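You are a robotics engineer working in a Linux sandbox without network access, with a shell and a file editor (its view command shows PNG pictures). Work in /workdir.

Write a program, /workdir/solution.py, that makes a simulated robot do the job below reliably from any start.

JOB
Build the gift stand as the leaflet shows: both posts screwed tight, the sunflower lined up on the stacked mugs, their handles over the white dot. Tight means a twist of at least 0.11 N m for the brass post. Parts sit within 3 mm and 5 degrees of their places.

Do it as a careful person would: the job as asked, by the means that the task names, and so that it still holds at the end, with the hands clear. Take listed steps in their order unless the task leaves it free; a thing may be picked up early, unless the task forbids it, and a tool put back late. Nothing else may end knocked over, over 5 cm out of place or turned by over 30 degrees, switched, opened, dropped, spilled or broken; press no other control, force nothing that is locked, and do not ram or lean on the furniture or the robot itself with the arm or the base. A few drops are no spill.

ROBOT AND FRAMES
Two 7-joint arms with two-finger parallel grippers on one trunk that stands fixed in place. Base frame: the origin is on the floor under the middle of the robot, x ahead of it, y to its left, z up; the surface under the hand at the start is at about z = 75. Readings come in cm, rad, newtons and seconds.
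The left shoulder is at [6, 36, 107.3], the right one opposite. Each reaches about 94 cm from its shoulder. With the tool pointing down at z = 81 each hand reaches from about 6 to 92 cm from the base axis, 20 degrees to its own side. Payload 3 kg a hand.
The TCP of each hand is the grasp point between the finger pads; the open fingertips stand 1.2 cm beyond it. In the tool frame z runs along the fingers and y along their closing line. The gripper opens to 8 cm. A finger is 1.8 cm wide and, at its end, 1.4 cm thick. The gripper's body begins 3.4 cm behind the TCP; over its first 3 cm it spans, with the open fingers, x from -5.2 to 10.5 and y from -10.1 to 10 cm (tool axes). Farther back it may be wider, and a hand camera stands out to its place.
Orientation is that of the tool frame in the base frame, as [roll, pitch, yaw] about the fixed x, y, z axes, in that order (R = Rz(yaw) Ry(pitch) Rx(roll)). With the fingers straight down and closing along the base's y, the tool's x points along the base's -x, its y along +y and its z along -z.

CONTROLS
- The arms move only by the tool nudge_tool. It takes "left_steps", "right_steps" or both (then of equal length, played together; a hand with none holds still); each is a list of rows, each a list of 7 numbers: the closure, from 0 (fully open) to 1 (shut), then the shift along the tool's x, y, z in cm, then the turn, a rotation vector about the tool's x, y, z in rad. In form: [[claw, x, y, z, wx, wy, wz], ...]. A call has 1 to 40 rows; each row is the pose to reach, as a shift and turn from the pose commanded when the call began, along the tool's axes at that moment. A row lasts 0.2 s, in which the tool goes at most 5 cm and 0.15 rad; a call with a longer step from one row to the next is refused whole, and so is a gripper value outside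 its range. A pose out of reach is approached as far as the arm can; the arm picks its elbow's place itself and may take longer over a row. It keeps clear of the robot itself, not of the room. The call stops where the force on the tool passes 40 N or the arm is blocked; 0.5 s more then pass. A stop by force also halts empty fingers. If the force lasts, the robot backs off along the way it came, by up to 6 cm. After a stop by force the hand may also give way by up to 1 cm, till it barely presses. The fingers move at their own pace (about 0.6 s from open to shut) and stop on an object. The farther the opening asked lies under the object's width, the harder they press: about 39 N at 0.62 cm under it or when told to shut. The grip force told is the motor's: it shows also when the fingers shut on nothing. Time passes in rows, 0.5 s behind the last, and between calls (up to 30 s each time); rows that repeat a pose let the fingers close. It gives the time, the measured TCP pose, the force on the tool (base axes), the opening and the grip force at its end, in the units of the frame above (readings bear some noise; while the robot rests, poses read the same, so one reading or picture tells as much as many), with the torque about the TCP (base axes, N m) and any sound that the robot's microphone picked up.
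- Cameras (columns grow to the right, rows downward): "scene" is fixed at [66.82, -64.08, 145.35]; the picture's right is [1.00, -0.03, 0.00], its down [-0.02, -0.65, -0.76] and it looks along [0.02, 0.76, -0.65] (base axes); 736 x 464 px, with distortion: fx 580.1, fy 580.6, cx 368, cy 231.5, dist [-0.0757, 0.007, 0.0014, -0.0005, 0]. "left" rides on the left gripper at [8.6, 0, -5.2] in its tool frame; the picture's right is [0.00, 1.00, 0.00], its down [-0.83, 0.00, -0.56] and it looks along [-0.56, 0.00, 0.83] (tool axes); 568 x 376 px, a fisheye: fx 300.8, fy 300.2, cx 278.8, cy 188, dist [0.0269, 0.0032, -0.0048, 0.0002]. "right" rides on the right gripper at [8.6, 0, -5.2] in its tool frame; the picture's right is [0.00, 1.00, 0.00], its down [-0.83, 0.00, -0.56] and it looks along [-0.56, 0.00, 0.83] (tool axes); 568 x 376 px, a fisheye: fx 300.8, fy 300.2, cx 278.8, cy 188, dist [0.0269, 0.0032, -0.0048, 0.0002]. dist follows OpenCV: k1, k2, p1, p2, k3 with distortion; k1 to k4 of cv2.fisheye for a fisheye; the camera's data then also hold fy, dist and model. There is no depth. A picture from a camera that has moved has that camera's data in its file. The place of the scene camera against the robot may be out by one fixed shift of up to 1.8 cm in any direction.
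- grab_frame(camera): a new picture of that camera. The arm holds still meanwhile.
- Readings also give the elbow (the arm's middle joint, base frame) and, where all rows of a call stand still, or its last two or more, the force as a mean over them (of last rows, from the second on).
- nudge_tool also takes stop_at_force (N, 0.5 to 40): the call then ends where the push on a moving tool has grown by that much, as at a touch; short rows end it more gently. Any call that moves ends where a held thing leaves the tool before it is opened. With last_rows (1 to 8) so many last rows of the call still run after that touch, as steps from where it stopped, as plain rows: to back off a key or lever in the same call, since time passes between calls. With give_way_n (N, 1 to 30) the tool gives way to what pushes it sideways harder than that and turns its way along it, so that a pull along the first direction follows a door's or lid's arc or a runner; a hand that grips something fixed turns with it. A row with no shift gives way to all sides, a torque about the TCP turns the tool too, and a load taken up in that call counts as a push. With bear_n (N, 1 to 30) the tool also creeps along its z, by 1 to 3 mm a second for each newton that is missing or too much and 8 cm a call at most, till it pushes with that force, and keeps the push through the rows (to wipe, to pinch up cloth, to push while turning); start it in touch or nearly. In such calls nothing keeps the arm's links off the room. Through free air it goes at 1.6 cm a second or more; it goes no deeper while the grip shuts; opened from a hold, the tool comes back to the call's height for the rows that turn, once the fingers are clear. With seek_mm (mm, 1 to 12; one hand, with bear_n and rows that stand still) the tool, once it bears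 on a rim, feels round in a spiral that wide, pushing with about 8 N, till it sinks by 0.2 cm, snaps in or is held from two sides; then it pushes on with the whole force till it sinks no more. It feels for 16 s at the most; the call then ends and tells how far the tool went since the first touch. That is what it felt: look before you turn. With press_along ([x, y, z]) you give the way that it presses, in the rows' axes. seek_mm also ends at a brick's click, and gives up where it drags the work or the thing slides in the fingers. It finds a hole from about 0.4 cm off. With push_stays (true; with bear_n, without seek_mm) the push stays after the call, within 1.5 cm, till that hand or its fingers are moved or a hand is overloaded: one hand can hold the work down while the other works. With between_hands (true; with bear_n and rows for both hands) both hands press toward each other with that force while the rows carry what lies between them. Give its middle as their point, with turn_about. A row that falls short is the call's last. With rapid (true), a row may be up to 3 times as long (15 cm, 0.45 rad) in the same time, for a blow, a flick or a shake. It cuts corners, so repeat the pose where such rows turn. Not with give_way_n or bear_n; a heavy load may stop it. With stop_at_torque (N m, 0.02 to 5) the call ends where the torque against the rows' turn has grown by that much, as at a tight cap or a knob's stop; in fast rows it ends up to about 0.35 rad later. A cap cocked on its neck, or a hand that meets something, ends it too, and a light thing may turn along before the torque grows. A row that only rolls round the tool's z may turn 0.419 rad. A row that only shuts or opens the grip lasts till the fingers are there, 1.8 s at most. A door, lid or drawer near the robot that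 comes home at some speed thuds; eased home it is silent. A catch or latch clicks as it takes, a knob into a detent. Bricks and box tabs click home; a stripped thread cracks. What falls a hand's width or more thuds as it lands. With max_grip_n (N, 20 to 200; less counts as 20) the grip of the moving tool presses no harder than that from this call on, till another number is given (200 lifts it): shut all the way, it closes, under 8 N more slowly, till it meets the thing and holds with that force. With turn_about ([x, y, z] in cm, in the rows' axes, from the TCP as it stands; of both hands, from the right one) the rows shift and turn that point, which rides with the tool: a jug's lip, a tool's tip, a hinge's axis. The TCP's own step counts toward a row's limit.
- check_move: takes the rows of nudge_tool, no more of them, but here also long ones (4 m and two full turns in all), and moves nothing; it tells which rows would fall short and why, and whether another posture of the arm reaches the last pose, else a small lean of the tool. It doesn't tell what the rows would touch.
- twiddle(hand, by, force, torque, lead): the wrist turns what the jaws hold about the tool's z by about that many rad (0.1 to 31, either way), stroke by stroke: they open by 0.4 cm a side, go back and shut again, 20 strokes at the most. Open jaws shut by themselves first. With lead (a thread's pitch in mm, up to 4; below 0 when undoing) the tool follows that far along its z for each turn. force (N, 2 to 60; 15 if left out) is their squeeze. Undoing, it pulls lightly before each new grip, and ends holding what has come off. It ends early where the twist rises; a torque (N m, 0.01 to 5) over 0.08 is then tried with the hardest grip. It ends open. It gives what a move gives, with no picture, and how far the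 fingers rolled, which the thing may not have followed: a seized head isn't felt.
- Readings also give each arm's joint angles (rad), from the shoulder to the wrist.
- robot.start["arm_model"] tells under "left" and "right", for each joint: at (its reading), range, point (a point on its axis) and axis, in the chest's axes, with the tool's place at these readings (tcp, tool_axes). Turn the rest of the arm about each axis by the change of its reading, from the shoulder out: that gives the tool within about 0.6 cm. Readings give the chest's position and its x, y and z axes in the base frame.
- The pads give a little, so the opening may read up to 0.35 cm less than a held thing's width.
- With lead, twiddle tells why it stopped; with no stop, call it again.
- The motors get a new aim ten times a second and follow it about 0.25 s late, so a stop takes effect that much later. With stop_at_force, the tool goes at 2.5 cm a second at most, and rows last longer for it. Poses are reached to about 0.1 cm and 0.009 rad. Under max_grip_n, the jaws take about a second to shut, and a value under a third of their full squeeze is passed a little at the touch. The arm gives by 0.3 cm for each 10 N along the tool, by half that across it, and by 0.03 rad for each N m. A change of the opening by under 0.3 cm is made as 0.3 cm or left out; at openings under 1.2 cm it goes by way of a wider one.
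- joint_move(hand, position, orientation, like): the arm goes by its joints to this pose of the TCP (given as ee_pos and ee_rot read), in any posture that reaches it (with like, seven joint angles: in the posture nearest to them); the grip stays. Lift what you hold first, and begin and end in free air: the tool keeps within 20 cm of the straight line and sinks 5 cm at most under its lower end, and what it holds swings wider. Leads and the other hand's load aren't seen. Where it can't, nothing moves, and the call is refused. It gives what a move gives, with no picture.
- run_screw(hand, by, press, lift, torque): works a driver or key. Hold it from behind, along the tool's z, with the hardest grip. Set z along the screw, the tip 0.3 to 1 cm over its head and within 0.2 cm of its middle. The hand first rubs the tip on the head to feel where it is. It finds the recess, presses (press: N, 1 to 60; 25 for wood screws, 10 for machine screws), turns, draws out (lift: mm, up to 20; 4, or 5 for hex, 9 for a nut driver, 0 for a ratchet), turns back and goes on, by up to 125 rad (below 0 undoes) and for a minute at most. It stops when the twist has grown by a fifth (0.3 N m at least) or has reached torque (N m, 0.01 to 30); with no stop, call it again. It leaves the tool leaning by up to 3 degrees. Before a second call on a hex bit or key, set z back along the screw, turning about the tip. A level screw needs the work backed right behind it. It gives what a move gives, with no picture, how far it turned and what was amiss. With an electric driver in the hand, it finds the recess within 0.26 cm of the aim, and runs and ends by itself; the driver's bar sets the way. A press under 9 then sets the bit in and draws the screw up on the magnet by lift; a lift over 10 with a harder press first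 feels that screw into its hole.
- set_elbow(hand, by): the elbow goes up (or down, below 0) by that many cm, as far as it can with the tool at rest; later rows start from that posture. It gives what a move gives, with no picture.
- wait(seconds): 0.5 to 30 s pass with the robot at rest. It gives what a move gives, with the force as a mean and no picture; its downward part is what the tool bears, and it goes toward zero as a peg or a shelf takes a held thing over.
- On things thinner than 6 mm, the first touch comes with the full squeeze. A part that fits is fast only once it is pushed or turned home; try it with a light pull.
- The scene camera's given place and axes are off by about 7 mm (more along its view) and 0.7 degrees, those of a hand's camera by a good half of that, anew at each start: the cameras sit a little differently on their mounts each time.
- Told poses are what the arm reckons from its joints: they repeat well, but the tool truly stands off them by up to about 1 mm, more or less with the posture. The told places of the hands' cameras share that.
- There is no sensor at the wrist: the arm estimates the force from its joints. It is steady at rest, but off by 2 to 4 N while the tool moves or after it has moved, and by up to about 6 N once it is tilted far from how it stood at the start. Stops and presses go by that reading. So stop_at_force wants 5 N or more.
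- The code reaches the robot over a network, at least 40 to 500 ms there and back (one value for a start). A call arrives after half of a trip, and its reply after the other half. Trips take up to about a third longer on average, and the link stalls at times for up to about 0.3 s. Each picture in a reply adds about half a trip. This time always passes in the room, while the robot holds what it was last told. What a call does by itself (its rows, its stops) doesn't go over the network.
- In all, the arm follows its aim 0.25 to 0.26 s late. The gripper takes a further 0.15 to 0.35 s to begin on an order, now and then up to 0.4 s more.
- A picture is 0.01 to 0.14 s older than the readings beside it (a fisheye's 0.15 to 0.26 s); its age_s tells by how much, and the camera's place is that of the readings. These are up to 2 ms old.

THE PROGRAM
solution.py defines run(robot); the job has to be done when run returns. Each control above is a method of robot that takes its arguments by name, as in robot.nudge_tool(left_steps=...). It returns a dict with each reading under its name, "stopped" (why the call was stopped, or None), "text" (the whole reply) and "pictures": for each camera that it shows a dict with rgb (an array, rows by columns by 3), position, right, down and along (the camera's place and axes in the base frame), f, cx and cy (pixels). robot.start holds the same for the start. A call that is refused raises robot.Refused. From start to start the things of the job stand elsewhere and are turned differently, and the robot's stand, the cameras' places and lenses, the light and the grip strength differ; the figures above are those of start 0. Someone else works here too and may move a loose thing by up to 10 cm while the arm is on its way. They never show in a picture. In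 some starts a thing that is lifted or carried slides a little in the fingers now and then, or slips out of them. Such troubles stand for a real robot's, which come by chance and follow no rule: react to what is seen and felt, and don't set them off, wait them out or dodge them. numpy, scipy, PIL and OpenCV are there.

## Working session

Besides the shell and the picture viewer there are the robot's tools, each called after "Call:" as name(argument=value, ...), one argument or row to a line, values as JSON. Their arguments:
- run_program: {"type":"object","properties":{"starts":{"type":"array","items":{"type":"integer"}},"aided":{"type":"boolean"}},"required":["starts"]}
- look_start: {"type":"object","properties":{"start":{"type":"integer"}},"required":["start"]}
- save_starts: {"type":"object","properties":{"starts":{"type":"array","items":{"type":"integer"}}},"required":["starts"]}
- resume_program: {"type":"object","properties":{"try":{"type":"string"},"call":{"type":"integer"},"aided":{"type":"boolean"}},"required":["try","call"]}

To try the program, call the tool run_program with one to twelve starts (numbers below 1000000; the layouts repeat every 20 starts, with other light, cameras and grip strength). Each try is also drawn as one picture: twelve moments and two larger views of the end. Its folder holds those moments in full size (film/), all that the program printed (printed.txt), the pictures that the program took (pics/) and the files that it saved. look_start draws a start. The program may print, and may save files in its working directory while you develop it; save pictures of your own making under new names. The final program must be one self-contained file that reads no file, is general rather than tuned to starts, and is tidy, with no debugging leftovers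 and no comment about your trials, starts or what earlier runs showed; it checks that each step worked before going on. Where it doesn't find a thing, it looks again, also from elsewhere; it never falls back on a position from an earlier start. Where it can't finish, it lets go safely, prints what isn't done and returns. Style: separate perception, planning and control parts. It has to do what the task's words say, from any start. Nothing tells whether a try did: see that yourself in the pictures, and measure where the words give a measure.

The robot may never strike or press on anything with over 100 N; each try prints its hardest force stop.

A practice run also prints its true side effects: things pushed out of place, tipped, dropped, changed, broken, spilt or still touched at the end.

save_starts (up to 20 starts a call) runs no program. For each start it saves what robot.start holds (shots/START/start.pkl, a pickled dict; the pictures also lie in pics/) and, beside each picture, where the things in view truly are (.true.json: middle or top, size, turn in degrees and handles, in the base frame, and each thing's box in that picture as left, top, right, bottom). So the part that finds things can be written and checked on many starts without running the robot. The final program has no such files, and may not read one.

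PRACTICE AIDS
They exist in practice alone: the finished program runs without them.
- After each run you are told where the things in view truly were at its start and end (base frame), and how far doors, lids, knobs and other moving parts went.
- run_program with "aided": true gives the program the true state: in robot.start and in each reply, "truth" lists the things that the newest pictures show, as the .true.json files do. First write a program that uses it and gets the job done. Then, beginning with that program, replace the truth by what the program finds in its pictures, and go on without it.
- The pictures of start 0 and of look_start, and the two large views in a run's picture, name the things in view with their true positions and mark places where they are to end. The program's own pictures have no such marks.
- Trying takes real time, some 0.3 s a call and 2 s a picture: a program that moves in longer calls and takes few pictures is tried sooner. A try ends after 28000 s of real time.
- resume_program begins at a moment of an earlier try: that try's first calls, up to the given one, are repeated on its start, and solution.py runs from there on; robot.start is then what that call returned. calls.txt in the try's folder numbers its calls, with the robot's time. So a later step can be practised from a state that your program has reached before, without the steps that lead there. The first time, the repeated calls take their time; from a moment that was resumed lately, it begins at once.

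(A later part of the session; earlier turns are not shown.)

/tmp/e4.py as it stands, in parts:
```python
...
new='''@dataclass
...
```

```bash
cd /workdir; cat > /tmp/mont.py <<'E'
import sys
from PIL import Image, ImageDraw
d,out,cols=sys.argv[1],sys.argv[2],int(sys.argv[3]); names=sys.argv[4:]
W,H=568,376
im=Image.new('RGB',(W*cols,H*((len(names)+cols-1)//cols)))
for i,n in enumerate(names):
    p=Image.open(f'{d}/pics/{n}.png').convert('RGB').resize((W,H)); ImageDraw.Draw(p).text((4,4),n,fill='yellow')
    im.paste(p,(W*(i%cols),H*(i//cols)))
im.save(out)
E
./py /tmp/mont.py runs/038_start151 /tmp/m1.png 3 450_left 452_right 461_left 474_left 476_right 482_left 484_right 492_left 496_left 
./py /tmp/mont.py runs/038_start151 /tmp/m2.png 3 506_left 508_right 510_left 519_left 521_right 527_left 529_right 536_left 542_left 552_left 554_right 560_left 
cat src/g_plan.py | sed -n 1,330p
```

```text
# ======================================================================================
# Planning: grasps, and transfers of a part from one place to another
# ======================================================================================

PAD_MIDDLE = 0.25
LEAST_LIFT, HOVER = 3.0, 1.0 + SLIDE_ROOM
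POST_HOLD = (0, 0, 18.3)
LEAST_CLEARANCE, AMPLE_CLEARANCE, CLEARANCE_WORTH = 0.1, 0.7, 1.5
HOPELESS = -9.0
IN_PLACE = ((pose(), 0.0),)


@dataclass(eq=False)
class Grasp:
    """The tool's pose in a part's frame, the part's width there, and the openings before and after.

    For a low grasp the fingertips feel their way on down to what the part lies on.
    """
    tool: np.ndarray
    width: float
    opening: float
    release: float
    merit: float
    low: bool = False


def grasp(point, azimuth, pitch, camera_up, widths, merit):
    axes = tool_axes(azimuth * DEG, pitch * DEG, camera_up)
    return Grasp(pose(point - PAD_MIDDLE * axes[:, 2], axes), *widths, merit)


def post_grasp(pitch, camera_up):
    return grasp(POST_HOLD, 0, pitch, camera_up, (2.1, 4.5, 3.4), -0.01 * abs(pitch - 25) - 0.2 * camera_up)


def mug_grasps():
    """Grasps across the body and, for a mug at the end of the reach, short ones and ones over the handle."""
    for side in (0, 180):
        for azimuth in range(side - 60, side + 61, 10):
            for pitch in (0, 15, 30, 42, 52):
                yield grasp((0, 0, 3.9), azimuth, pitch, True, (5.5, 8.0, 7.0), -0.01 * abs(pitch - 35))
            for pitch in (10, 20, 30):
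                yield grasp((0, 0, 3.9), azimuth, pitch, False, (5.5, 8.0, 7.0), -0.3 - 0.01 * abs(pitch - 15))
            for pitch, short in ((45, 0.55), (52, 0.55), (60, 0.55), (60, 0.85)):
                point = 4.1 * Z - short * heading(azimuth * DEG)
                yield grasp(point, azimuth, pitch, True, (5.5, 8.0, 7.0), 0.5 - 2 * short)
        for azimuth, pitch in itertools.product((80, 90, 100), (45, 52, 60)):
            yield grasp((0.9, 0, 3.3), side + azimuth, pitch, True, (7.25, 8.0, 8.0), -0.7)


def coaster_grasps():
    """Grasps by the faces at the near corner, and from above by the edges."""
    for (x, z), pitch in itertools.product(((-2.0, 6.35), (-2.8, 6.35), (-2.9, 6.8)), (20, 25, 35, 45, 55)):
        yield grasp((x, 0, z), 0, pitch, True, (0.5, 1.4, 1.3), -0.01 * abs(pitch - 40) - 0.5 * (z - 6.35))
    for azimuth, pitch in itertools.product((-90, 90), (0, 10, 20, 30, 40)):
        yield grasp((0, 0, 5.9), azimuth, pitch, False, (7.0, 8.0, 7.8), -0.01 * abs(pitch - 10))


def bar_grasps():
    """Grasps across the bar anywhere along it, also with the fingers barely open for a tight spot."""
    for y, (tips, opening) in itertools.product(np.arange(-11, 11.1, 0.5), ((0.2, 4.0), (0.3, 2.9))):
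        for pitch, camera_up in [*((up, True) for up in (0, 15, 30, 40)), *((down, False) for down in (0, 10, 20))]:
            height = tips + (FINGER_TIP - PAD_MIDDLE) * np.cos(pitch * DEG) + 0.9 * np.sin(pitch * DEG)
            merit = 0.2 * (opening - 4) - 0.02 * abs(y) - (0.004 if camera_up else 0.01) * pitch
            yield grasp((0, y, height), -90, pitch, camera_up, (2.4, opening, opening), merit)


def spoon_grasps():
    """Grasps by the bowl's faces, at pitches that leave the handle in the camera's sight."""
    for pitch, camera_up in ((22, True), (32, True), (15, False), (25, False), (35, False)):
        for height in (9.3, 9.6):
            merit = -0.01 * abs(pitch - 25) - 0.2 * camera_up + 0.7 * (9.3 - height)
            yield grasp((-0.25, 0, height), 0, pitch, camera_up, (0.4, 1.8, 1.3), merit)


def turns_about_z(count):
    return np.array([upright((0, 0, 0), 2 * np.pi * index / count) for index in range(count)])


@dataclass
class Seat:
    """On its way down a part meets the rim, then comes to rest, at these heights over its place.

    It goes in when it is off by less than the play. It is lowered to the last height, or till it is stopped,
    and then moved by the sway against the wall toward which it leans.
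    """
    rim: float
    rest: float
    play: float
    last: float = -0.5
    sway: float = 0.0


@dataclass
class Handling:
    """How a kind of part is held, which of its poses look alike, and how it is seated on the stand.

    The leeway lists, with their merits, the poses against its place in which it may be let go.
    A coaster is let go leaning a little on a wall: with its foot mid-slot, it leans least whichever way it tips.
    """
    grasps: list
    symmetries: np.ndarray
    seat: Seat
    leeway: tuple = IN_PLACE


TABLE_SEAT = Seat(0.0, 0.0, 0.5)
HANDLING = {
    POST: Handling([post_grasp(pitch, True) for pitch in range(25, 46, 5)], turns_about_z(24),
                   Seat(1.2, 0.4, 0.15, -0.1)),
    MUG: Handling(list(mug_grasps()), turns_about_z(1), Seat(RECESS_DEPTH, 0.0, 0.1)),
    COASTER: Handling(list(coaster_grasps()), turns_about_z(1), Seat(SLOT_DEPTH, 0.0, 0.05, 0.08, 0.13),
                      [(pose(high * Z, rot(X * lean * DEG)), -high) for high in (0, 0.5) for lean in (-1.7, 1.7)]),
    BAR: Handling(list(bar_grasps()), turns_about_z(2), Seat(1.5, 0.0, 0.1),
                  [(pose(rotation=rot(Y * tilt * DEG)), 0.05 * tilt) for tilt in (0, -3, -6)]),
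    SPOON: Handling(list(spoon_grasps()), turns_about_z(1), Seat(7.2, 0.0, 0.18, 0.12))}
COASTER_TURNS = [turned(flip, Y * n * np.pi / 2, COASTER.centre) for flip in turns_about_z(2) for n in range(4)]
LIKE_POSES = {**{shape: handling.symmetries for shape, handling in HANDLING.items()},
              POST: turns_about_z(12), SPOON: turns_about_z(2), COASTER: COASTER_TURNS}
SCREW_GRASPS = [post_grasp(pitch, up) for pitch in (15, 25, 35, 45) for up in (False, True)]


@dataclass
class Access:
    """A way for an arm to get at a part at a site, with the shift from there to the stand-off.

    Against the site, the part is held in the pose held, and settles into the pose alike when it is let go.
    """
    site: object
    arm: Arm
    grasp: Grasp
    held: np.ndarray
    alike: np.ndarray
    retreat: np.ndarray
    score: float

    @property
    def frame(self):
        return self.site.part.frame @ self.held

    @property
    def tool(self):
        return self.frame @ self.grasp.tool


def ease_at(arm, frames, grasps, lift):
    """For each grasp and frame: the arm's ease at the grasp and with the part lifted."""
    tools = frames[None] @ np.array([one.tool for one in grasps])[:, None]
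    return np.minimum(arm.posture(tools).ease, arm.posture(pose(lift * Z) @ tools).ease)


def lift_of(room, part):
    """How far a part must be lifted to be well free of what it stands in or between."""
    return next((height + SLIDE_ROOM for height in np.arange(LEAST_LIFT - SLIDE_ROOM, 9.1, 0.5)
                 if separation(part.at(shifted(part.frame, height * Z)), room.points) > 0.9), LEAST_LIFT)


class Site:
    """Where a part is to be put into a seat, or else taken from, with the ways to get at it by each key (arm, grasp).

    A key counts less for each time that it is among the doubted ones.
    hopes gives the best score that a key can have, as far as is known.
    """

    def __init__(self, room, part, seat=None, leeway=IN_PLACE, grasps=None, symmetries=None, doubted=(), lift=None):
        grasps = grasps or HANDLING[part.shape].grasps
        symmetries = symmetries or HANDLING[part.shape].symmetries
        self.room, self.part, self.taking, self.leeway = room, replace(part), seat is None, leeway
        self.lift = lift or (seat.rim + HOVER if seat else lift_of(room, part))
        self.seat = seat or Seat(self.lift - HOVER, 0.0, 0.12, 0.05)
        offsets, merits = zip(*leeway)
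        self.variants = [(offset @ alike, alike) for offset in offsets for alike in symmetries]
        self.frames, merits = part.frame @ np.array(self.variants)[:, 0], np.repeat(merits, len(symmetries))
        self.scores, self.found = {}, {}
        for arm in ARMS:
            for one, ease in zip(grasps, ease_at(arm, self.frames, grasps, self.lift)):
                if ease.max() > 0:
                    doubts = sum(arm is other and np.allclose(one.tool, old.tool, atol=0.1) for other, old in doubted)
                    merit = merits + one.merit - 0.5 * doubts
                    self.scores[arm, one] = np.where(ease > 0, np.sqrt(np.abs(ease)) + merit, HOPELESS)
        self.hopes = {key: scores.max() + CLEARANCE_WORTH for key, scores in self.scores.items()}

    def access(self, key):
        if key in self.scores and key not in self.found:
            best, scores = None, self.scores[key]
            for index in np.argsort(-scores):
                if scores[index] > HOPELESS and (best is None or best.score < scores[index] + CLEARANCE_WORTH - 0.1):
                    new = self.examine(*key, index)
                    best = new if new and (best is None or new.score > best.score) else best
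            self.found[key], self.hopes[key] = best, best.score if best else HOPELESS
        return self.found.get(key)

    def access_as_held(self, arm, one):
        """The best way, if any, to put the part here with a grasp that was not planned."""
        return Site(self.room, self.part, self.seat, self.leeway, [one]).access((arm, one))

    def examine(self, arm, one, index):
        frame = self.frames[index]
        tool, opening = frame @ one.tool, one.opening if self.taking else one.release
        if separation(Thing("hand", hand_shape(opening), tool), self.room.points, LEAST_CLEARANCE) < LEAST_CLEARANCE:
            return None
        own = self.part.at(frame).surface()

        def clearance(shifts, opening, least, leaving):
            for there in (shifted(tool, shift) for shift in shifts):
                if least > LEAST_CLEARANCE:
                    least = min(least, self.room.clearance(arm, there, opening))
                    if leaving:
                        apart = separation(arm.parts(there, opening)[0], own, AMPLE_CLEARANCE)
                        least = least if apart > (opening - one.width) / 2 - 0.05 else min(least, apart)
            return least

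        least = clearance([0 * Z], opening, AMPLE_CLEARANCE, True)
        least = clearance(np.outer((0.3, 1), self.lift * Z), one.width, least, False)
        best, retreat = LEAST_CLEARANCE, None
        for way in retreats(tool):
            if best < least - 0.03 and arm.posture(shifted(tool, STAND_OFF * way)).ease > 0:
                have = clearance(np.outer((0.8, 2.2, STAND_OFF), way), opening, least, True)
                best, retreat = (have, STAND_OFF * way) if have > best + 0.02 else (best, retreat)
        if retreat is not None:
            score = self.scores[arm, one][index] + CLEARANCE_WORTH * best / AMPLE_CLEARANCE
            return Access(self, arm, one, *self.variants[index], retreat, score)

    def leading(self, count, arms=ARMS):
        """Some of the best accesses."""
        keys = sorted((key for key in self.hopes if key[0] in arms), key=self.hopes.get, reverse=True)
        return list(itertools.islice(filter(None, map(self.access, keys)), count))

    def best(self):
        """The score of the best access."""
        while self.hopes and (key := max(self.hopes, key=self.hopes.get)) not in self.found:
            self.access(key)
        return max(self.hopes.values(), default=HOPELESS)


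@dataclass
class Transfer:
    pick: Access
    put: Access
    score: float


@dataclass
class Move:
    """A part's move to its place, with the best way to make it if there is any."""
    part: Thing
    source: Site
    target: Site
    way: Transfer

    @property
    def score(self):
        return self.way.score if self.way else HOPELESS


def joint_score(*scores):
    return 0.7 * min(scores) + 0.15 * sum(scores) if min(scores) > HOPELESS else HOPELESS


def transfers(source, target):
    """Yields the ways to carry a part between two sites with one grasp, the best first."""
    def hope(key):
        return joint_score(source.hopes.get(key, HOPELESS), target.hopes[key])

    hopes = {key: hope(key) for key in target.hopes if hope(key) > HOPELESS}
    while hopes:
        key = max(hopes, key=hopes.get)
        expected = hopes.pop(key)
        if source.access(key) and target.access(key):
            if hope(key) > expected - 0.05:
                yield Transfer(source.access(key), target.access(key), hope(key))
            else:
                hopes[key] = hope(key)


def depth_in(area, points):
    return min(cv2.pointPolygonTest(area, (float(x), float(y)), True) for x, y, _ in points)


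def free_spots(room, part, area):
    """Upright poses of a part on free table within an area, and how roomy each is."""
    low = room.points[room.points[:, 2] < room.table + 10] * (1, 1, 0)
    places = [np.r_[area.mean(0), 0] + shift for shift in lattice(0.7 * np.ptp(area, axis=0), 2.0)]
    spots = [part.at(pose(place + room.table * Z) @ turn)
             for place in places if depth_in(area, [place]) > 1.5 and np.linalg.norm(low - place, axis=1).min() > 2.5
             for turn in turns_about_z(24)[:24 // len(HANDLING[part.shape].symmetries)]]
    spots = [spot for spot in spots if depth_in(area, apply(spot.frame, part.shape.corners)) > -4]
    space = np.array([separation(spot, room.points, 5) for spot in spots])
    return np.array([spot.frame for spot in spots])[space > 1.3], space[space > 1.3]


def over_free_table(room, area, arm, tool, load):
    """The nearest tool pose from which a load can be lowered onto free table, or else the present one."""
    height = apply(tool @ load.local, load.shape.corners)[:, 2].min() - room.table
    for shift in sorted(lattice(30, 3.0), key=np.linalg.norm):
        down = shifted(tool, shift - height * Z)
        if depth_in(area, [down[:3, 3]]) > 0 and arm.posture(down).ease > 0.1:
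            if room.margins(arm, down, FULL_OPENING, load)[0] > 1:
                return shifted(down, 2 * STAND_OFF * Z)
    return tool


def stopover(source, target, area):
    """The best transfer to a free spot in an area of the table, scored with the way on from there to the target."""
    part, symmetries = source.part, HANDLING[source.part.shape].symmetries
    spots, space = free_spots(target.room, part, area)
    frames, ends = (spots[:, None] @ symmetries).reshape(-1, 4, 4), []
    for site in (source, target):
        hope = np.full(len(spots), HOPELESS)
        for end in site.leading(40):
            ease = ease_at(end.arm, frames, [end.grasp], LEAST_LIFT).reshape(len(spots), -1).max(1)
            score = np.minimum(end.score, CLEARANCE_WORTH + ease + end.grasp.merit) + 0.1 * ease
            hope = np.maximum(hope, np.where(ease > 0.2, score, HOPELESS))
        ends.append(hope)
    hopes, best = np.min(ends, 0) + 0.05 * (np.sum(ends, 0) + space), None
    for _ in range(40):
        index = np.argmax(hopes)
        if hopes[index] < -5 or best and best.score > hopes[index] - 0.6:
            break
        spot = part.at(spots[index])
        alike = np.linalg.norm((spots - spots[index])[:, :2, (0, 3)] * (8, 1), axis=(1, 2)) < 4.5
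        hopes[alike], hopes[index] = hopes[alike] - 0.15, HOPELESS
        onward = next(transfers(Site(target.room, spot), target), None)
        there = onward and next(transfers(source, Site(source.room, spot, TABLE_SEAT)), None)
        if there and not (best and best.score > joint_score(there.score, onward.score)):
            best = replace(there, score=joint_score(there.score, onward.score))
    return best
```

View /tmp/m1.png

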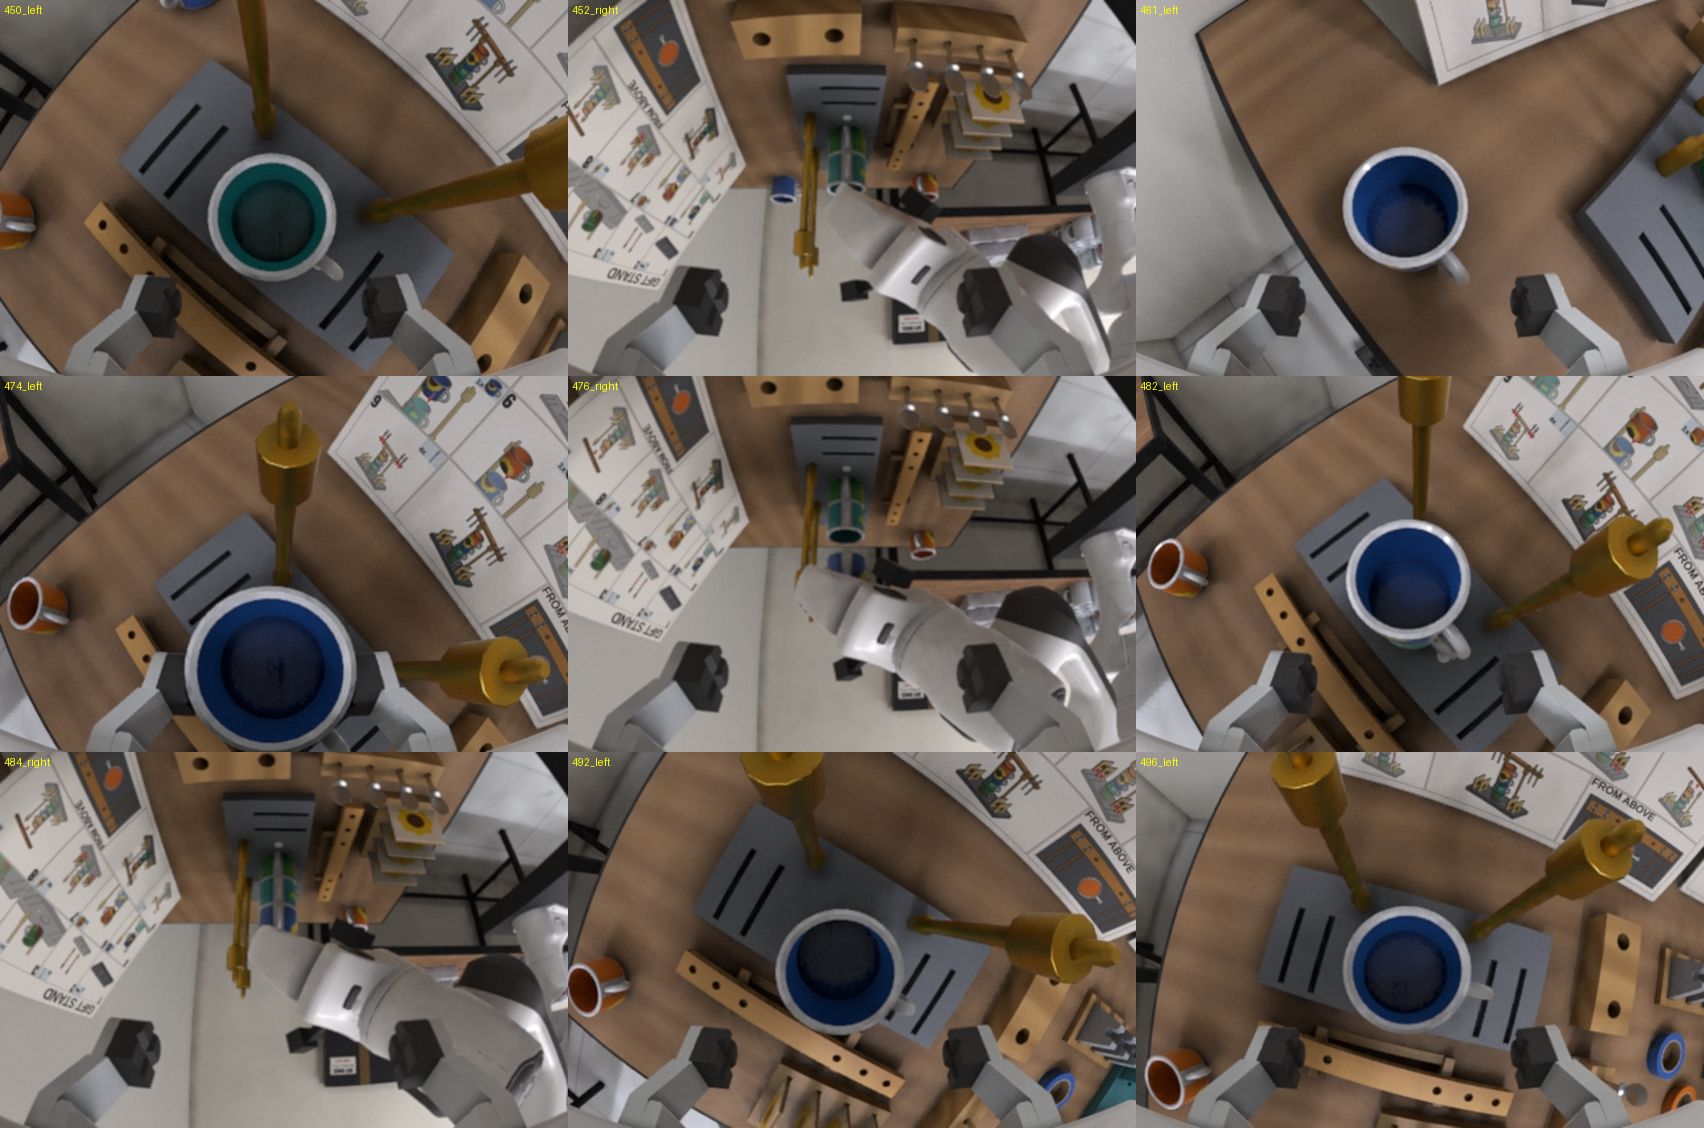

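View /tmp/m2.png

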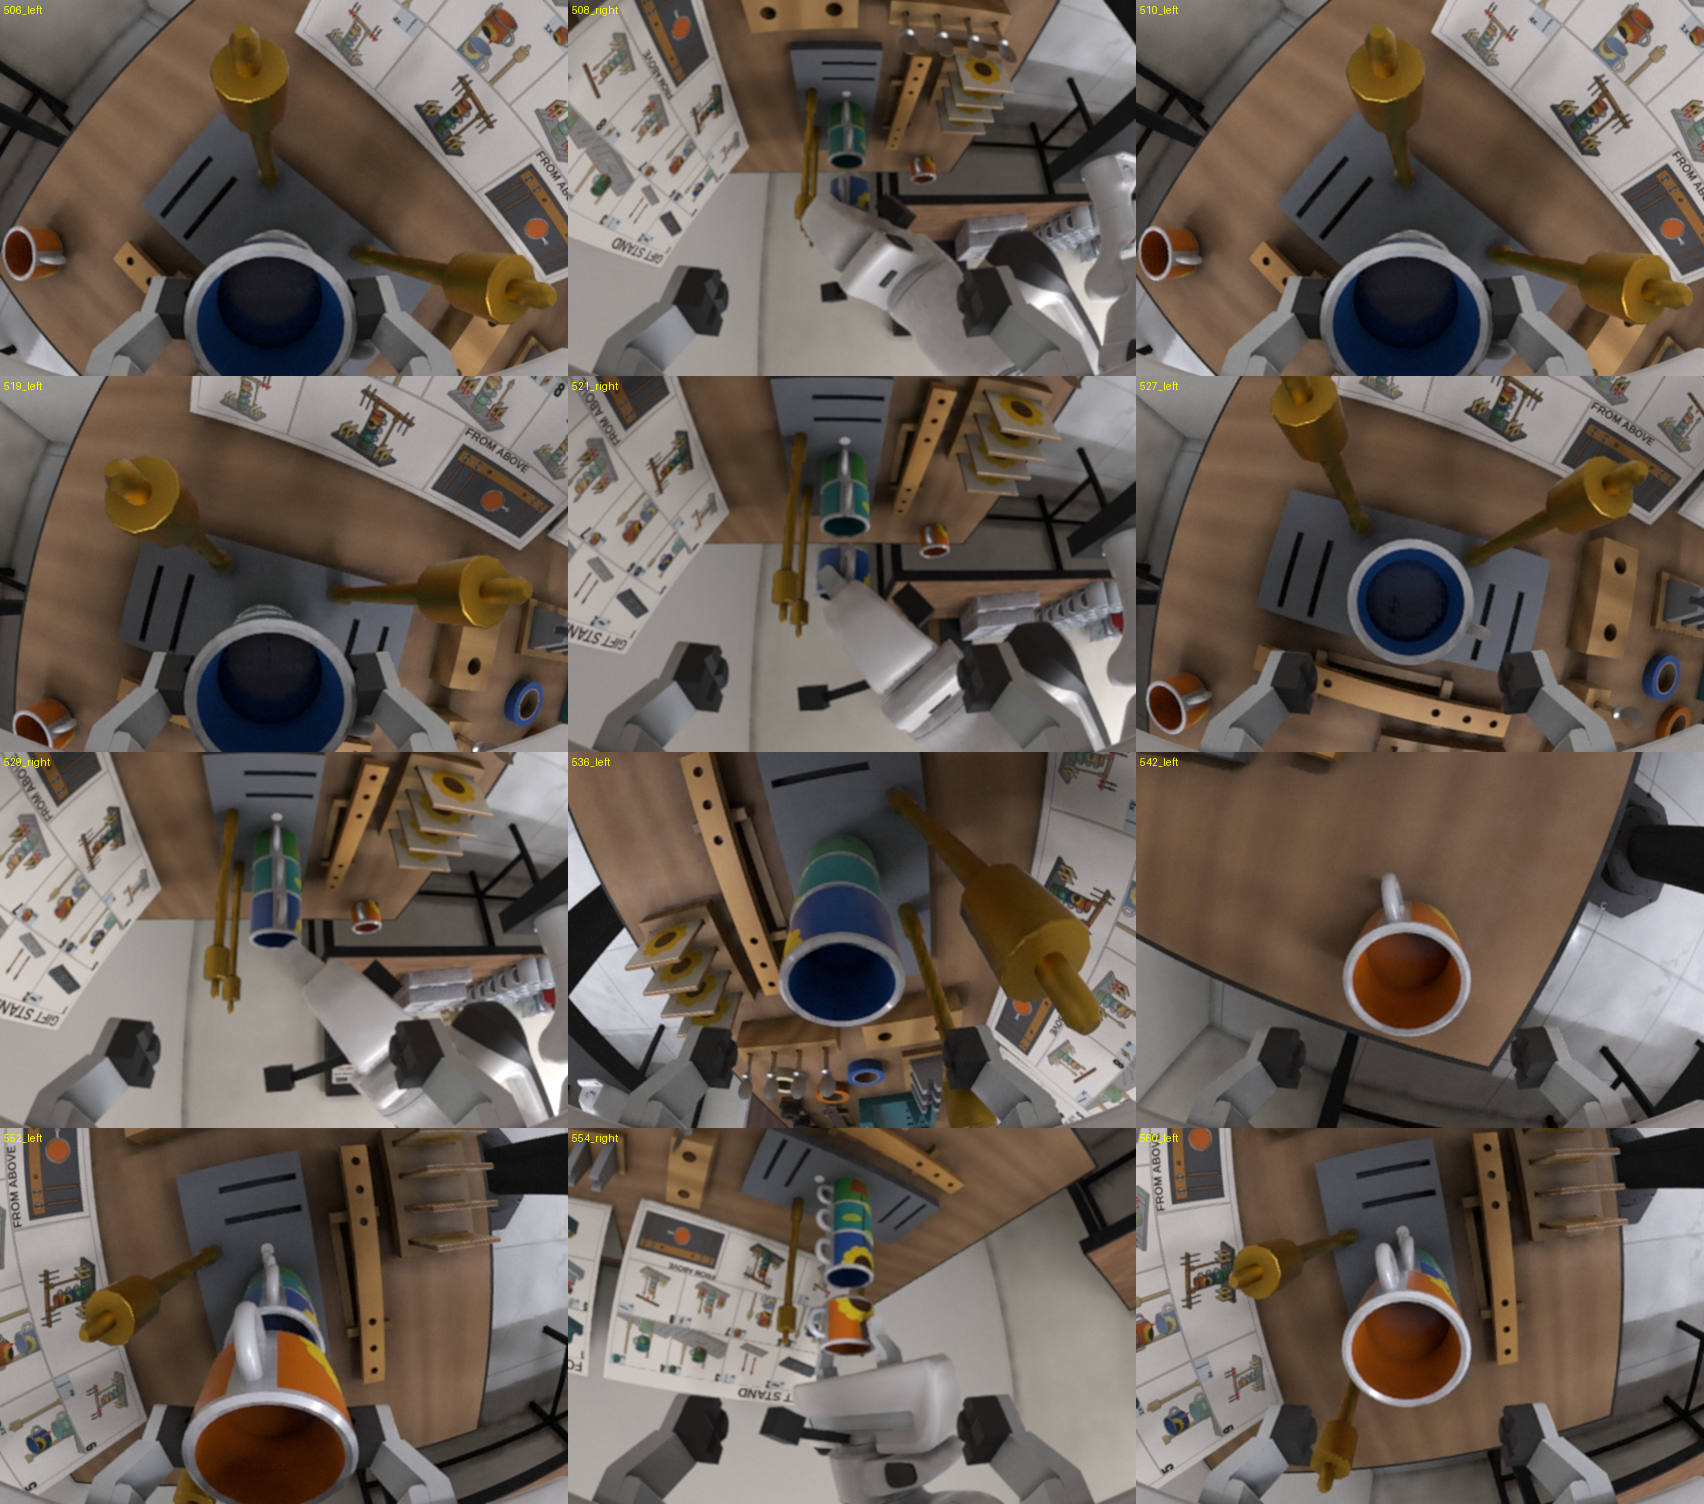

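```bash
cd /workdir; cat dev/rep.py dev/hooks.py dev/st.py; ls runs | sed 's/_start.*//' | uniq -c | tr '\n' ' '; ls runs/037_start124 | head -30; nproc
```

```text
from lib import *
import glob as G,os
SHAPES={k:v for k,v in list(globals().items()) if isinstance(v,Shape)}
def unname(n): return SHAPES[n] if isinstance(n,str) else Shape([Solid(*s) for s in n])
def rd(r): return sorted(G.glob('/workdir/runs/%s*'%r))[0] if not os.path.isdir('/workdir/runs/'+r) else '/workdir/runs/'+r
def calls(r): return [int(os.path.basename(f)[1:5]) for f in sorted(G.glob(rd(r)+'/v*.pkl'))]
def vload(r,n,W=None,M=None):
    d=pickle.load(open(rd(r)+'/v%04d.pkl'%n,'rb')); S=d['state']
    if W is None: W={k:Thing(k,unname(s),f) for k,(s,f) in S['things'].items()}
    if os.path.exists(rd(r)+'/mount.pkl'): S['mount']=pickle.load(open(rd(r)+'/mount.pkl','rb'))
    arms=[p for a in ARMS for p in a.parts(S['hands'][a.side]['tool'],S['hands'][a.side]['width'])]
    m=M[d['cam']] if M else Offset(S['mount'] if d['cam']=='scene' else S['hands'][d['cam']]['mount'])
    v=View(d['pic'],None if d['cam']=='scene' else S['hands'][d['cam']]['tool'],m,arms,W); v.cam=d['cam']; v.S=S; v.truth=d['truth']
    return v
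def resid(pairs,key=lambda r:(round(float(r['radius']),2),round(float(r['centre'][2])//1.0),r['face'].any()),reach=3):
    D={}
    for v,t in pairs:
        tr=trace(v,t)
        if not len(tr.points): continue
        m,c=nearest_edges(v,tr,reach); sc=np.linalg.norm(tr.points-v.eye,axis=1)/v.lens[1]
        for i,mi,ci,s in zip(tr.rows,m,c,sc): D.setdefault(key(t.shape.outline[i]),[]).append((mi*s,ci,mi))
    for k in sorted(D):
        a=np.array(D[k]); g=a[a[:,1]>.3]
        print(k,len(a),'found %.2f'%(len(g)/len(a)),'med %.3f cm %.2f px'%(np.median(g[:,0]),np.median(g[:,2])) if len(g) else '',end=' | ')
    print()


# ---- dev hooks
import pickle, time, base64, traceback, zlib
np.set_printoptions(precision=2, suppress=True, linewidth=200)
def tw(f): return np.r_[f[:3, 3], rotvec_of(f) / DEG].round(2)
SHAPES = {k: v for k, v in list(globals().items()) if isinstance(v, Shape)}
def sname(sh): return next((k for k, v in SHAPES.items() if v is sh), None) or [(s.low, s.high, s.round) for s in sh.solids]
def unname(n): return SHAPES[n] if isinstance(n, str) else Shape([Solid(*s) for s in n])
class Spy:
    def __init__(s, robot): s.robot, s.n, s.t, s.truth, s.log = robot, CALL0, 0, None, open('log.txt', 'w')
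    def __getattr__(s, k):
        f = getattr(s.robot, k)
        if k in ('start', 'Refused'): return f
        def call(**kw):
            s.n += 1
            if s.t > 2450: raise SystemError('dev time cap')
            r = f(**kw); s.text = [l for l in r.get('text', '').split('\n') if not l.startswith(('left_', 'right_', 'chest', 'time')) or 'angles' in l]; s.t = r.get('time_s', s.t); s.truth = r.get('truth') or s.truth
            side = next((x for x in ('left', 'right') if x + '_steps' in kw), None)
            if k == 'check_move':
                if 'fall short' in r['text']: say('check:', r['text'][:300].replace('\n', ' '))
            elif side:
                rows = kw[side + '_steps']
                say('   ', side[0], len(rows), 'c%.2f' % rows[-1][0], {a: b for a, b in kw.items() if 'steps' not in a} or '', r[side + '_ee_pos'], 'F', r[side + '_force'], 'T', r[side + '_wrist_torque'], 'w', r[side + '_grip_width'], 'J', np.round(r[side + '_joint angles'], 1), 'E%.0f' % np.linalg.norm(r[side + '_elbow'] - ARMS[side == 'right'].posture(pose(r[side + '_ee_pos'], Rotation.from_euler('xyz', r[side + '_ee_rot']).as_matrix())).elbow), (r['stopped'] or '').replace('the force on the tool changed by as much as was asked; the commanded pose now lies on the row\'s line, as far along as the tool got', 'force'), *[l for l in r['text'].split('\n') if 'sound' in l or 'hear' in l])
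            return r
        return call
def say(*a):
    print('#%d %.0fs' % (SPY.n, SPY.t), *a, file=SPY.log, flush=True)
def state(job):
    return dict(things={n: (sname(t.shape), t.frame) for n, t in job.things.items()}, mount=job.mount.frame, riding={n: t.carrier.name for n, t in job.things.items() if isinstance(t.carrier, Thing)},
                rest={k: v for k, v in vars(job).items() if k not in ('robot', 'mount', 'hands', 'things', 'tried', 'loose_post', 'lost')}, lost=[(t.name, sname(t.shape), t.frame) for t in job.lost], loose=job.loose_post and job.loose_post.name,
                hands={a.side: dict(mount=h.mount.frame, aim=h.aim, tool=h.frame, width=h.width, opening=h.opening, load=h.load and (h.load.name, h.load.local)) for a, h in job.hands.items()})
def restore(job, S):
    job.things.update({n: Thing(n, unname(s), f) for n, (s, f) in S['things'].items()}); job.mount.frame = S['mount']; vars(job).update(S['rest'])
    for a, h in job.hands.items():
        d = S['hands'][a.side]; h.mount.frame, h.aim, h.opening = d['mount'], d['aim'], d['opening']
    job.lost = [Thing(n, unname(s), f) for n, s, f in S.get('lost', [])]
    for n, c in S['riding'].items(): job.things[n].ride(job.things[c])
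    job.placed = {n: next(q for st in STEPS for q in st.places if np.allclose(p, q)) for n, p in job.placed.items()}; job.loose_post = job.things.get(S.get('loose'))
def truth_of(t):
    key = t.name.split()[0] + (' st' if 'mug' in t.name else '')
    c = [x for x in SPY.truth or [] if key.replace('bar', 'bamboo bar').replace('post', 'brass post') in x['name']]
    if not c: return ''
    x = min(c, key=lambda x: np.linalg.norm(np.array(x['centre']) - t.centre))
    return 'TRUE %s yaw %s tilt %s z %s' % (x['centre'], x['yaw'], x.get('tilt'), x.get('foot_top_z'))
def hook(owner, name, before=None, after=None):
    f = owner[name] if isinstance(owner, dict) else getattr(owner, name)
    def g(*a, **k):
        x = before(*a, **k) if before else None
        r = f(*a, **k)
        if after: after(r, x, *a, **k)
        return r
    owner.__setitem__(name, g) if isinstance(owner, dict) else setattr(owner, name, g)
def desc(a):
    R = a.tool[:3, :3]; f = R[:, 2]; up = R[:, 0] @ (unit(f * [1, 1, 0]) if np.hypot(*f[:2]) > .05 else X) > 0
    return '%s az%.0f p%.0f%s w%.1f s%.1f' % (a.arm.side[0], np.arctan2(*(f if np.hypot(*f[:2]) > .05 else R[:, 0])[1::-1]) / DEG, np.arccos(min(1, -f[2])) / DEG, 'U' if up else 'D', a.grasp.width, a.score)
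def save_view(v, _, job, hand=None):
    pickle.dump(dict(pic=v.picture, cam=hand.arm.side if hand else 'scene', state=state(job), truth=SPY.truth), open('v%04d.pkl' % SPY.n, 'wb'))
def checkpoint(job, step):
    pickle.dump(state(job), open('s%04d.pkl' % SPY.n, 'wb')); say('STEP', step.names[0], 'cpu %.0f' % time.process_time())
    if STOP_AT and STOP_AT in step.names[0]: raise SystemError('dev stop')
hook(Job, 'look', None, save_view)
hook(Job, 'work_on', checkpoint)
hook(Job, 'approach', lambda j, p, a: say('approach', p.name, desc(a)))
hook(Job, 'put', lambda j, h, a, *r: say('put', h.load.name, desc(a), tw(a.frame), 'w', h.width))
hook(Job, 'search', lambda j, a: (pickle.dump(state(j), open('s%04d.pkl' % SPY.n, 'wb')), say('SEARCH', a, 'cpu %.0f' % time.process_time())))
hook(globals(), 'find_part', None, lambda r, _, v, p, reach: (say('FIND', p.name, r, tw(p.frame), 'tilt %.0f' % (tilt_of(p.frame) / DEG), p.carrier and p.carrier.name, truth_of(p), 'cpu %.0f' % time.process_time()), print('#%d' % SPY.n, 'FIND', p.name, r, p.centre.round(), 'tilt %.0f' % (tilt_of(p.frame) / DEG), p.carrier and p.carrier.name)))
hook(Job, 'rescue', lambda j, p: (pickle.dump(state(j), open('s%04d.pkl' % SPY.n, 'wb')), say('RESCUE', p.name)), lambda r, _, j, p: print('#%d' % SPY.n, 'RESCUE', p.name, r))
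hook(Job, 'deliver', lambda j, h: say('DELIVER', h.load.name, h.arm.side, 'cpu %.0f' % time.process_time()), lambda r, _, j, h: print('#%d' % SPY.n, 'DELIVERED'))
hook(Job, 'seize', None, lambda h, _, j, p, a: say('seized', p.name, h.arm.side, h.width, truth_of(p)))
hook(Job, 'back_off', lambda j, h: h.aim, lambda r, a, j, h: say('back_off', h.aim[:3, 3] - a[:3, 3]))
hook(globals(), 'find_bowl', lambda v, p: p.frame, lambda r, f, v, p: say('bowl', tw(inverse(f) @ p.frame)[5]))
hook(Job, 'draw_out', lambda j, b: say('draw_out'))
hook(Hand, 'lower', None, lambda r, _, h, g, s: say('lower', r, 'dz %.2f' % (h.frame[2, 3] - g[2, 3]), 'F', h.force))
hook(Job, 'watch', None, lambda r, _, j, h, a: say('watch', r and ((r.frame @ CAMERA)[:3, 3] - h.load.centre).round()))
hook(globals(), 'track_seated', None, lambda r, _, v, p, e: say('seated', p.name, '%.2f' % r, 'off', np.r_[p.centre - p.at(e).centre, tw(inverse(e) @ p.frame)[3:]].round(2), truth_of(p)))
hook(globals(), 'find_kit', lambda v, t: set(t), lambda r, had, v, t: had != {'base'} and say('found', [(n, tw(t[n].frame)) for n in t if n not in had]))
hook(globals(), 'track_resting', lambda v, p, *a: p.frame, lambda r, f, v, p, *a: say('resting', p.name, '%.2f' % r, tw(p.frame), 'moved', tw(inverse(f) @ p.frame), truth_of(p)))
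hook(globals(), 'track_held', lambda v, p: p.frame, lambda r, f, v, p: say('held', p.name, '%.2f' % r, tw(p.frame), 'moved', tw(inverse(f) @ p.frame), truth_of(p)))
hook(globals(), 'track_carrier', lambda v, b: b.frame, lambda r, f, v, b: say('carrier', b.name, '%.2f' % r, tw(b.frame), 'moved', tw(inverse(f) @ b.frame)[[0, 1, 2, 5]], [x.offset.frame[:3, 3] for x in v[1:]], truth_of(b)))
hook(globals(), 'contest', lambda v, p, rs: [round(evidence(v, r)) for r in rs], lambda r, e, v, p, rs: say('contest', e))
hook(Hand, 'play', None, lambda r, _, h, p, *a, **k: r or h.stopped or say('SHORT', np.round(gap(p[-1], h.frame), 2), SPY.text))
hook(Hand, 'untwist', lambda h, g: h.joints, lambda r, j, h, g: say('UNTWIST', j, h.joints))
TW = []
hook(Hand, 'stroke', None, lambda r, _, h, *a: TW.append('%.1f,%.1f,%.2f' % tuple(r)))
hook(Hand, 'tighten', lambda *a: TW.clear(), lambda r, _, h, p, g: say('tighten', r, len(p), 'drift', (h.aim[:3, 3] - min(p, key=lambda t: gap(t, h.aim)[1])[:3, 3]), *TW))
hook(Mishap, '__init__', lambda e, m, **k: (say('MISHAP', m), print('#%d' % SPY.n, 'MISHAP', m)))
_survey, _run = Job.survey, run
def survey(job):
    if STATE: return restore(job, pickle.loads(zlib.decompress(base64.b64decode(STATE))))
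    _survey(job)
    for n, t in job.things.items(): say(n, tw(t.frame))
    say('mounts', tw(job.mount.frame), *[tw(h.mount.frame) for h in job.hands.values()])
Job.survey = survey
def run(robot):
    global SPY
    SPY = Spy(robot)
    try: _run(SPY)
    except Exception as e: print(repr(e) if isinstance(e, (Mishap, SystemError)) else repr(e)[:150]); say(traceback.format_exc())
    print('calls', SPY.n, 'time', SPY.t, 'cpu %.0f' % time.process_time())
from resc2 import *
import os
from rep import unname
def loadjob(path):
    S=pickle.load(open('/workdir/runs/'+path,'rb'))
    R=Fake(); job=R.job=Job(R); job.things.update({n:Thing(n,unname(s),f) for n,(s,f) in S['things'].items()}); vars(job).update(S['rest'])
    for n,c in S['riding'].items(): job.things[n].ride(job.things[c])
    job.placed={n:next(q for st in STEPS for q in st.places if np.allclose(p,q)) for n,p in job.placed.items()}
    return job
def tops(site,n=4): return [desc(a) for a in sorted(site.leading(12),key=lambda a:-a.score)[:n]]
      1 002       1 003       1 004       1 005       1 006       4 007       1 008       1 009       1 010       1 011       8 012       1 013       6 014       1 015       1 016       1 017       1 018       1 019       2 020       2 021       2 022       1 023       1 024       1 025       6 026       6 027       2 028      12 029      12 030      12 031       1 032       8 033      12 034       1 035       1 036      12 037      12 038 calls.txt
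film
film.png
log.txt
pics
printed.txt
s0044.pkl
s0073.pkl
s0163.pkl
s0198.pkl
s0325.pkl
s0352.pkl
s0381.pkl
s0412.pkl
s0443.pkl
s0470.pkl
s0497.pkl
s0525.pkl
s0563.pkl
s0591.pkl
s0619.pkl
s0658.pkl
s0686.pkl
s0713.pkl
s0742.pkl
s0758.pkl
s0796.pkl
s0840.pkl
s0879.pkl
solution.py
2
```

```bash
cd /workdir; sed -n 330,536p src/g_plan.py | grep -n "def vantages" -A 32; cat src/b_shapes.py | sed -n 1,125p
```

```text
186:def vantages(arm, room, blockers, points, direction):
187-    """Yields clear tool poses from which an arm's camera sees some points along a direction, the best first."""
188-    scored = []
189-    for azimuth, dip, distance in itertools.product(range(-150, 151, 15), (22, 32, 45, 60), (24, 32, 42)):
190-        axes = tool_axes(azimuth * DEG, (CAMERA_DIP - dip) * DEG, False)
191-        sight = axes @ CAMERA[:3, 2]
192-        eye = points.mean(0) - distance * sight
193-        tool = pose(eye - axes @ CAMERA[:3, 3], axes)
194-        if (ease := arm.posture(tool).ease) > 0.25:
195-            shown = 1 - np.any([thing.hides(eye, points) for thing in blockers], axis=0).mean()
196-            scored.append((shown + 0.7 * abs(sight @ direction) + 0.3 * min(ease, 0.7) - 0.012 * distance, tool))
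197-    for _, tool in best_first(scored):
198-        apart = min(separation(part, room.points, VIEW_CLEARANCE) for part in arm.parts(tool, FULL_OPENING))
199-        if apart >= VIEW_CLEARANCE and room.margins(arm, tool, FULL_OPENING)[1] > TRAVEL_MARGINS[1]:
200-            yield tool
201-
202-
203-def parking(arm, tool):
204-    """A pose out of the other arm's and the fixed camera's way, with the hand rolled much as it is."""
205-    roll = np.clip(arm.coordinates(tool)[5], 0, np.pi)
206-    position = np.array([46, 41 * arm.sign, 106])
207-    return pose(position, arm.unrolled(position, (0, 0)) @ rot(Z * arm.sign * roll))


# ======================================================================================
# Shapes: solids for clearance and sight lines, outlines for finding things in pictures
# ======================================================================================

@dataclass
class Solid:
    """A box between two corners, or the cylinder along z that fits into that box."""
    low: tuple
    high: tuple
    round: bool = False

    def __post_init__(self):
        self.centre = (np.array(self.high) + self.low) / 2
        self.half = np.abs(np.array(self.high) - self.low) / 2

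    def corners(self):
        angles = np.arange(16) * np.pi / 8
        around = np.c_[np.cos(angles), np.sin(angles)] if self.round else itertools.product((-1, 1), repeat=2)
        return self.centre + self.half * [(*xy, z) for xy in around for z in (-1, 1)]

    def surface(self, spacing=0.6):
        """Points on the top and the sides."""
        ticks = [np.linspace(-h, h, int(2 * h / spacing) + 2) for h in self.half]
        points = np.stack(np.meshgrid(*ticks, indexing="ij"), -1).reshape(-1, 3)
        extent = np.abs(points[:, :2] / self.half[:2]).max(1)
        if self.round:
            points[:, :2] = unit(points[:, :2]) * (extent * self.half[0])[:, None]
        return points[(extent > 0.999) | (points[:, 2] > 0.999 * self.half[2])] + self.centre

    def hides(self, eye, points, slack):
        """Whether the solid lies on the sight line to each point, more than slack before it."""
        start, rays = eye - self.centre, points - eye
        rays = np.where(np.abs(rays) < 1e-9, 1e-9, rays)
        ends = np.sort([(-self.half - start) / rays, (self.half - start) / rays], axis=0)
        enter, leave = ends[0].max(1), ends[1].min(1)
        if self.round:
            square = (rays[:, :2] ** 2).sum(1)
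            middle = -rays[:, :2] @ start[:2] / square
            chord = middle ** 2 - (start[:2] @ start[:2] - self.half[0] ** 2) / square
            reach = np.sign(chord) * np.sqrt(np.abs(chord))
            enter, leave = np.maximum(enter, middle - reach), np.minimum(leave, middle + reach)
        length = np.linalg.norm(rays, axis=1)
        return (enter < leave) & (enter * length > 1.5) & (enter * length < length - slack)


def block(size_x, size_y, bottom, top, at=(0, 0)):
    return Solid((at[0] - size_x / 2, at[1] - size_y / 2, bottom),
                 (at[0] + size_x / 2, at[1] + size_y / 2, top))


def rod(diameter, bottom, top, at=(0, 0)):
    box = block(diameter, diameter, bottom, top, at)
    return Solid(box.low, box.high, round=True)


# An outline is a table with a row for each point of a contour. The contour runs along the tangent,
# at the radius from the centre, on the side that outward names (on the other one if flip is -1).
# The colour grows by about contrast from outside to inside; zero stands for any change.
# A row with a face shows only from the side to which that face points.
OUTLINE = np.dtype([("centre", float, 3), ("tangent", float, 3), ("outward", float, 3),
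                    ("contrast", float, 3), ("face", float, 3), ("radius", float), ("flip", float)])
ANY, LIGHTER, MORE_BLUE = np.zeros(3), unit([1, 1, 1]), np.array([0.0, 0.0, 1.0])


def contour(centre, tangent, outward, contrast=ANY, face=0, radius=0.0):
    rows = np.zeros(len(centre), OUTLINE)
    for name, value in zip(OUTLINE.names, (centre, unit(tangent), outward, contrast, face, radius, 1)):
        rows[name] = value
    return rows


def along(start, end, spacing):
    start, end = np.array(start, float), np.array(end, float)
    length = np.linalg.norm(end - start)
    steps = np.linspace(0.15, length - 0.15, max(2, round(length / spacing)))
    return start + steps[:, None] * unit(end - start)


def line(start, end, outward, spacing=0.4, **look):
    return contour(along(start, end, spacing), np.subtract(end, start), outward, **look)


def sides_of(a, b):
    return (a, b), (-a, b), (b, a), (-b, a)


def rectangle(centre, a, b, spacing=0.4, **look):
    """The edges of the rectangle that reaches by the vectors a and b from its centre."""
    return np.concatenate([line(centre + out - run, centre + out + run, unit(out), spacing, **look)
                           for out, run in sides_of(a, b)])


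def box_edges(box, spacing=0.8, **look):
    """The edges of a box's top, and those of its bottom where they show."""
    top, bottom = box.centre + box.half * Z, box.centre - box.half * Z
    a, b = box.half * X, box.half * Y
    return np.concatenate([rectangle(top, a, b, spacing, **look), *(
        line(bottom + out - run, bottom + out + run, unit(out) - Z, 2 * spacing, face=unit(out))
        for out, run in sides_of(a, b))])


def oval(centre, a, b, count, span=np.pi, **look):
    """An ellipse with the half axes a and b, or its arc within span of a."""
    angles = ((np.arange(count) + 0.5) / count * 2 - 1)[:, None] * span
    spokes = np.cos(angles) * a + np.sin(angles) * b
    return contour(centre + spokes, np.cos(angles) * b - np.sin(angles) * a, unit(spokes), **look)


def circle(centre, diameter, count, **look):
    return oval(centre, X * diameter / 2, Y * diameter / 2, count, **look)


def tube(rows):
    """The two sides of a round rod that runs along a contour."""
    rows = np.repeat(rows, 2)
    rows["flip"][::2], rows["outward"] = -1, 0
    return rows


def moved(rows, frame):
    rows = rows.copy()
    rows["centre"] = apply(frame, rows["centre"])
    for name in ("tangent", "outward", "face"):
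```

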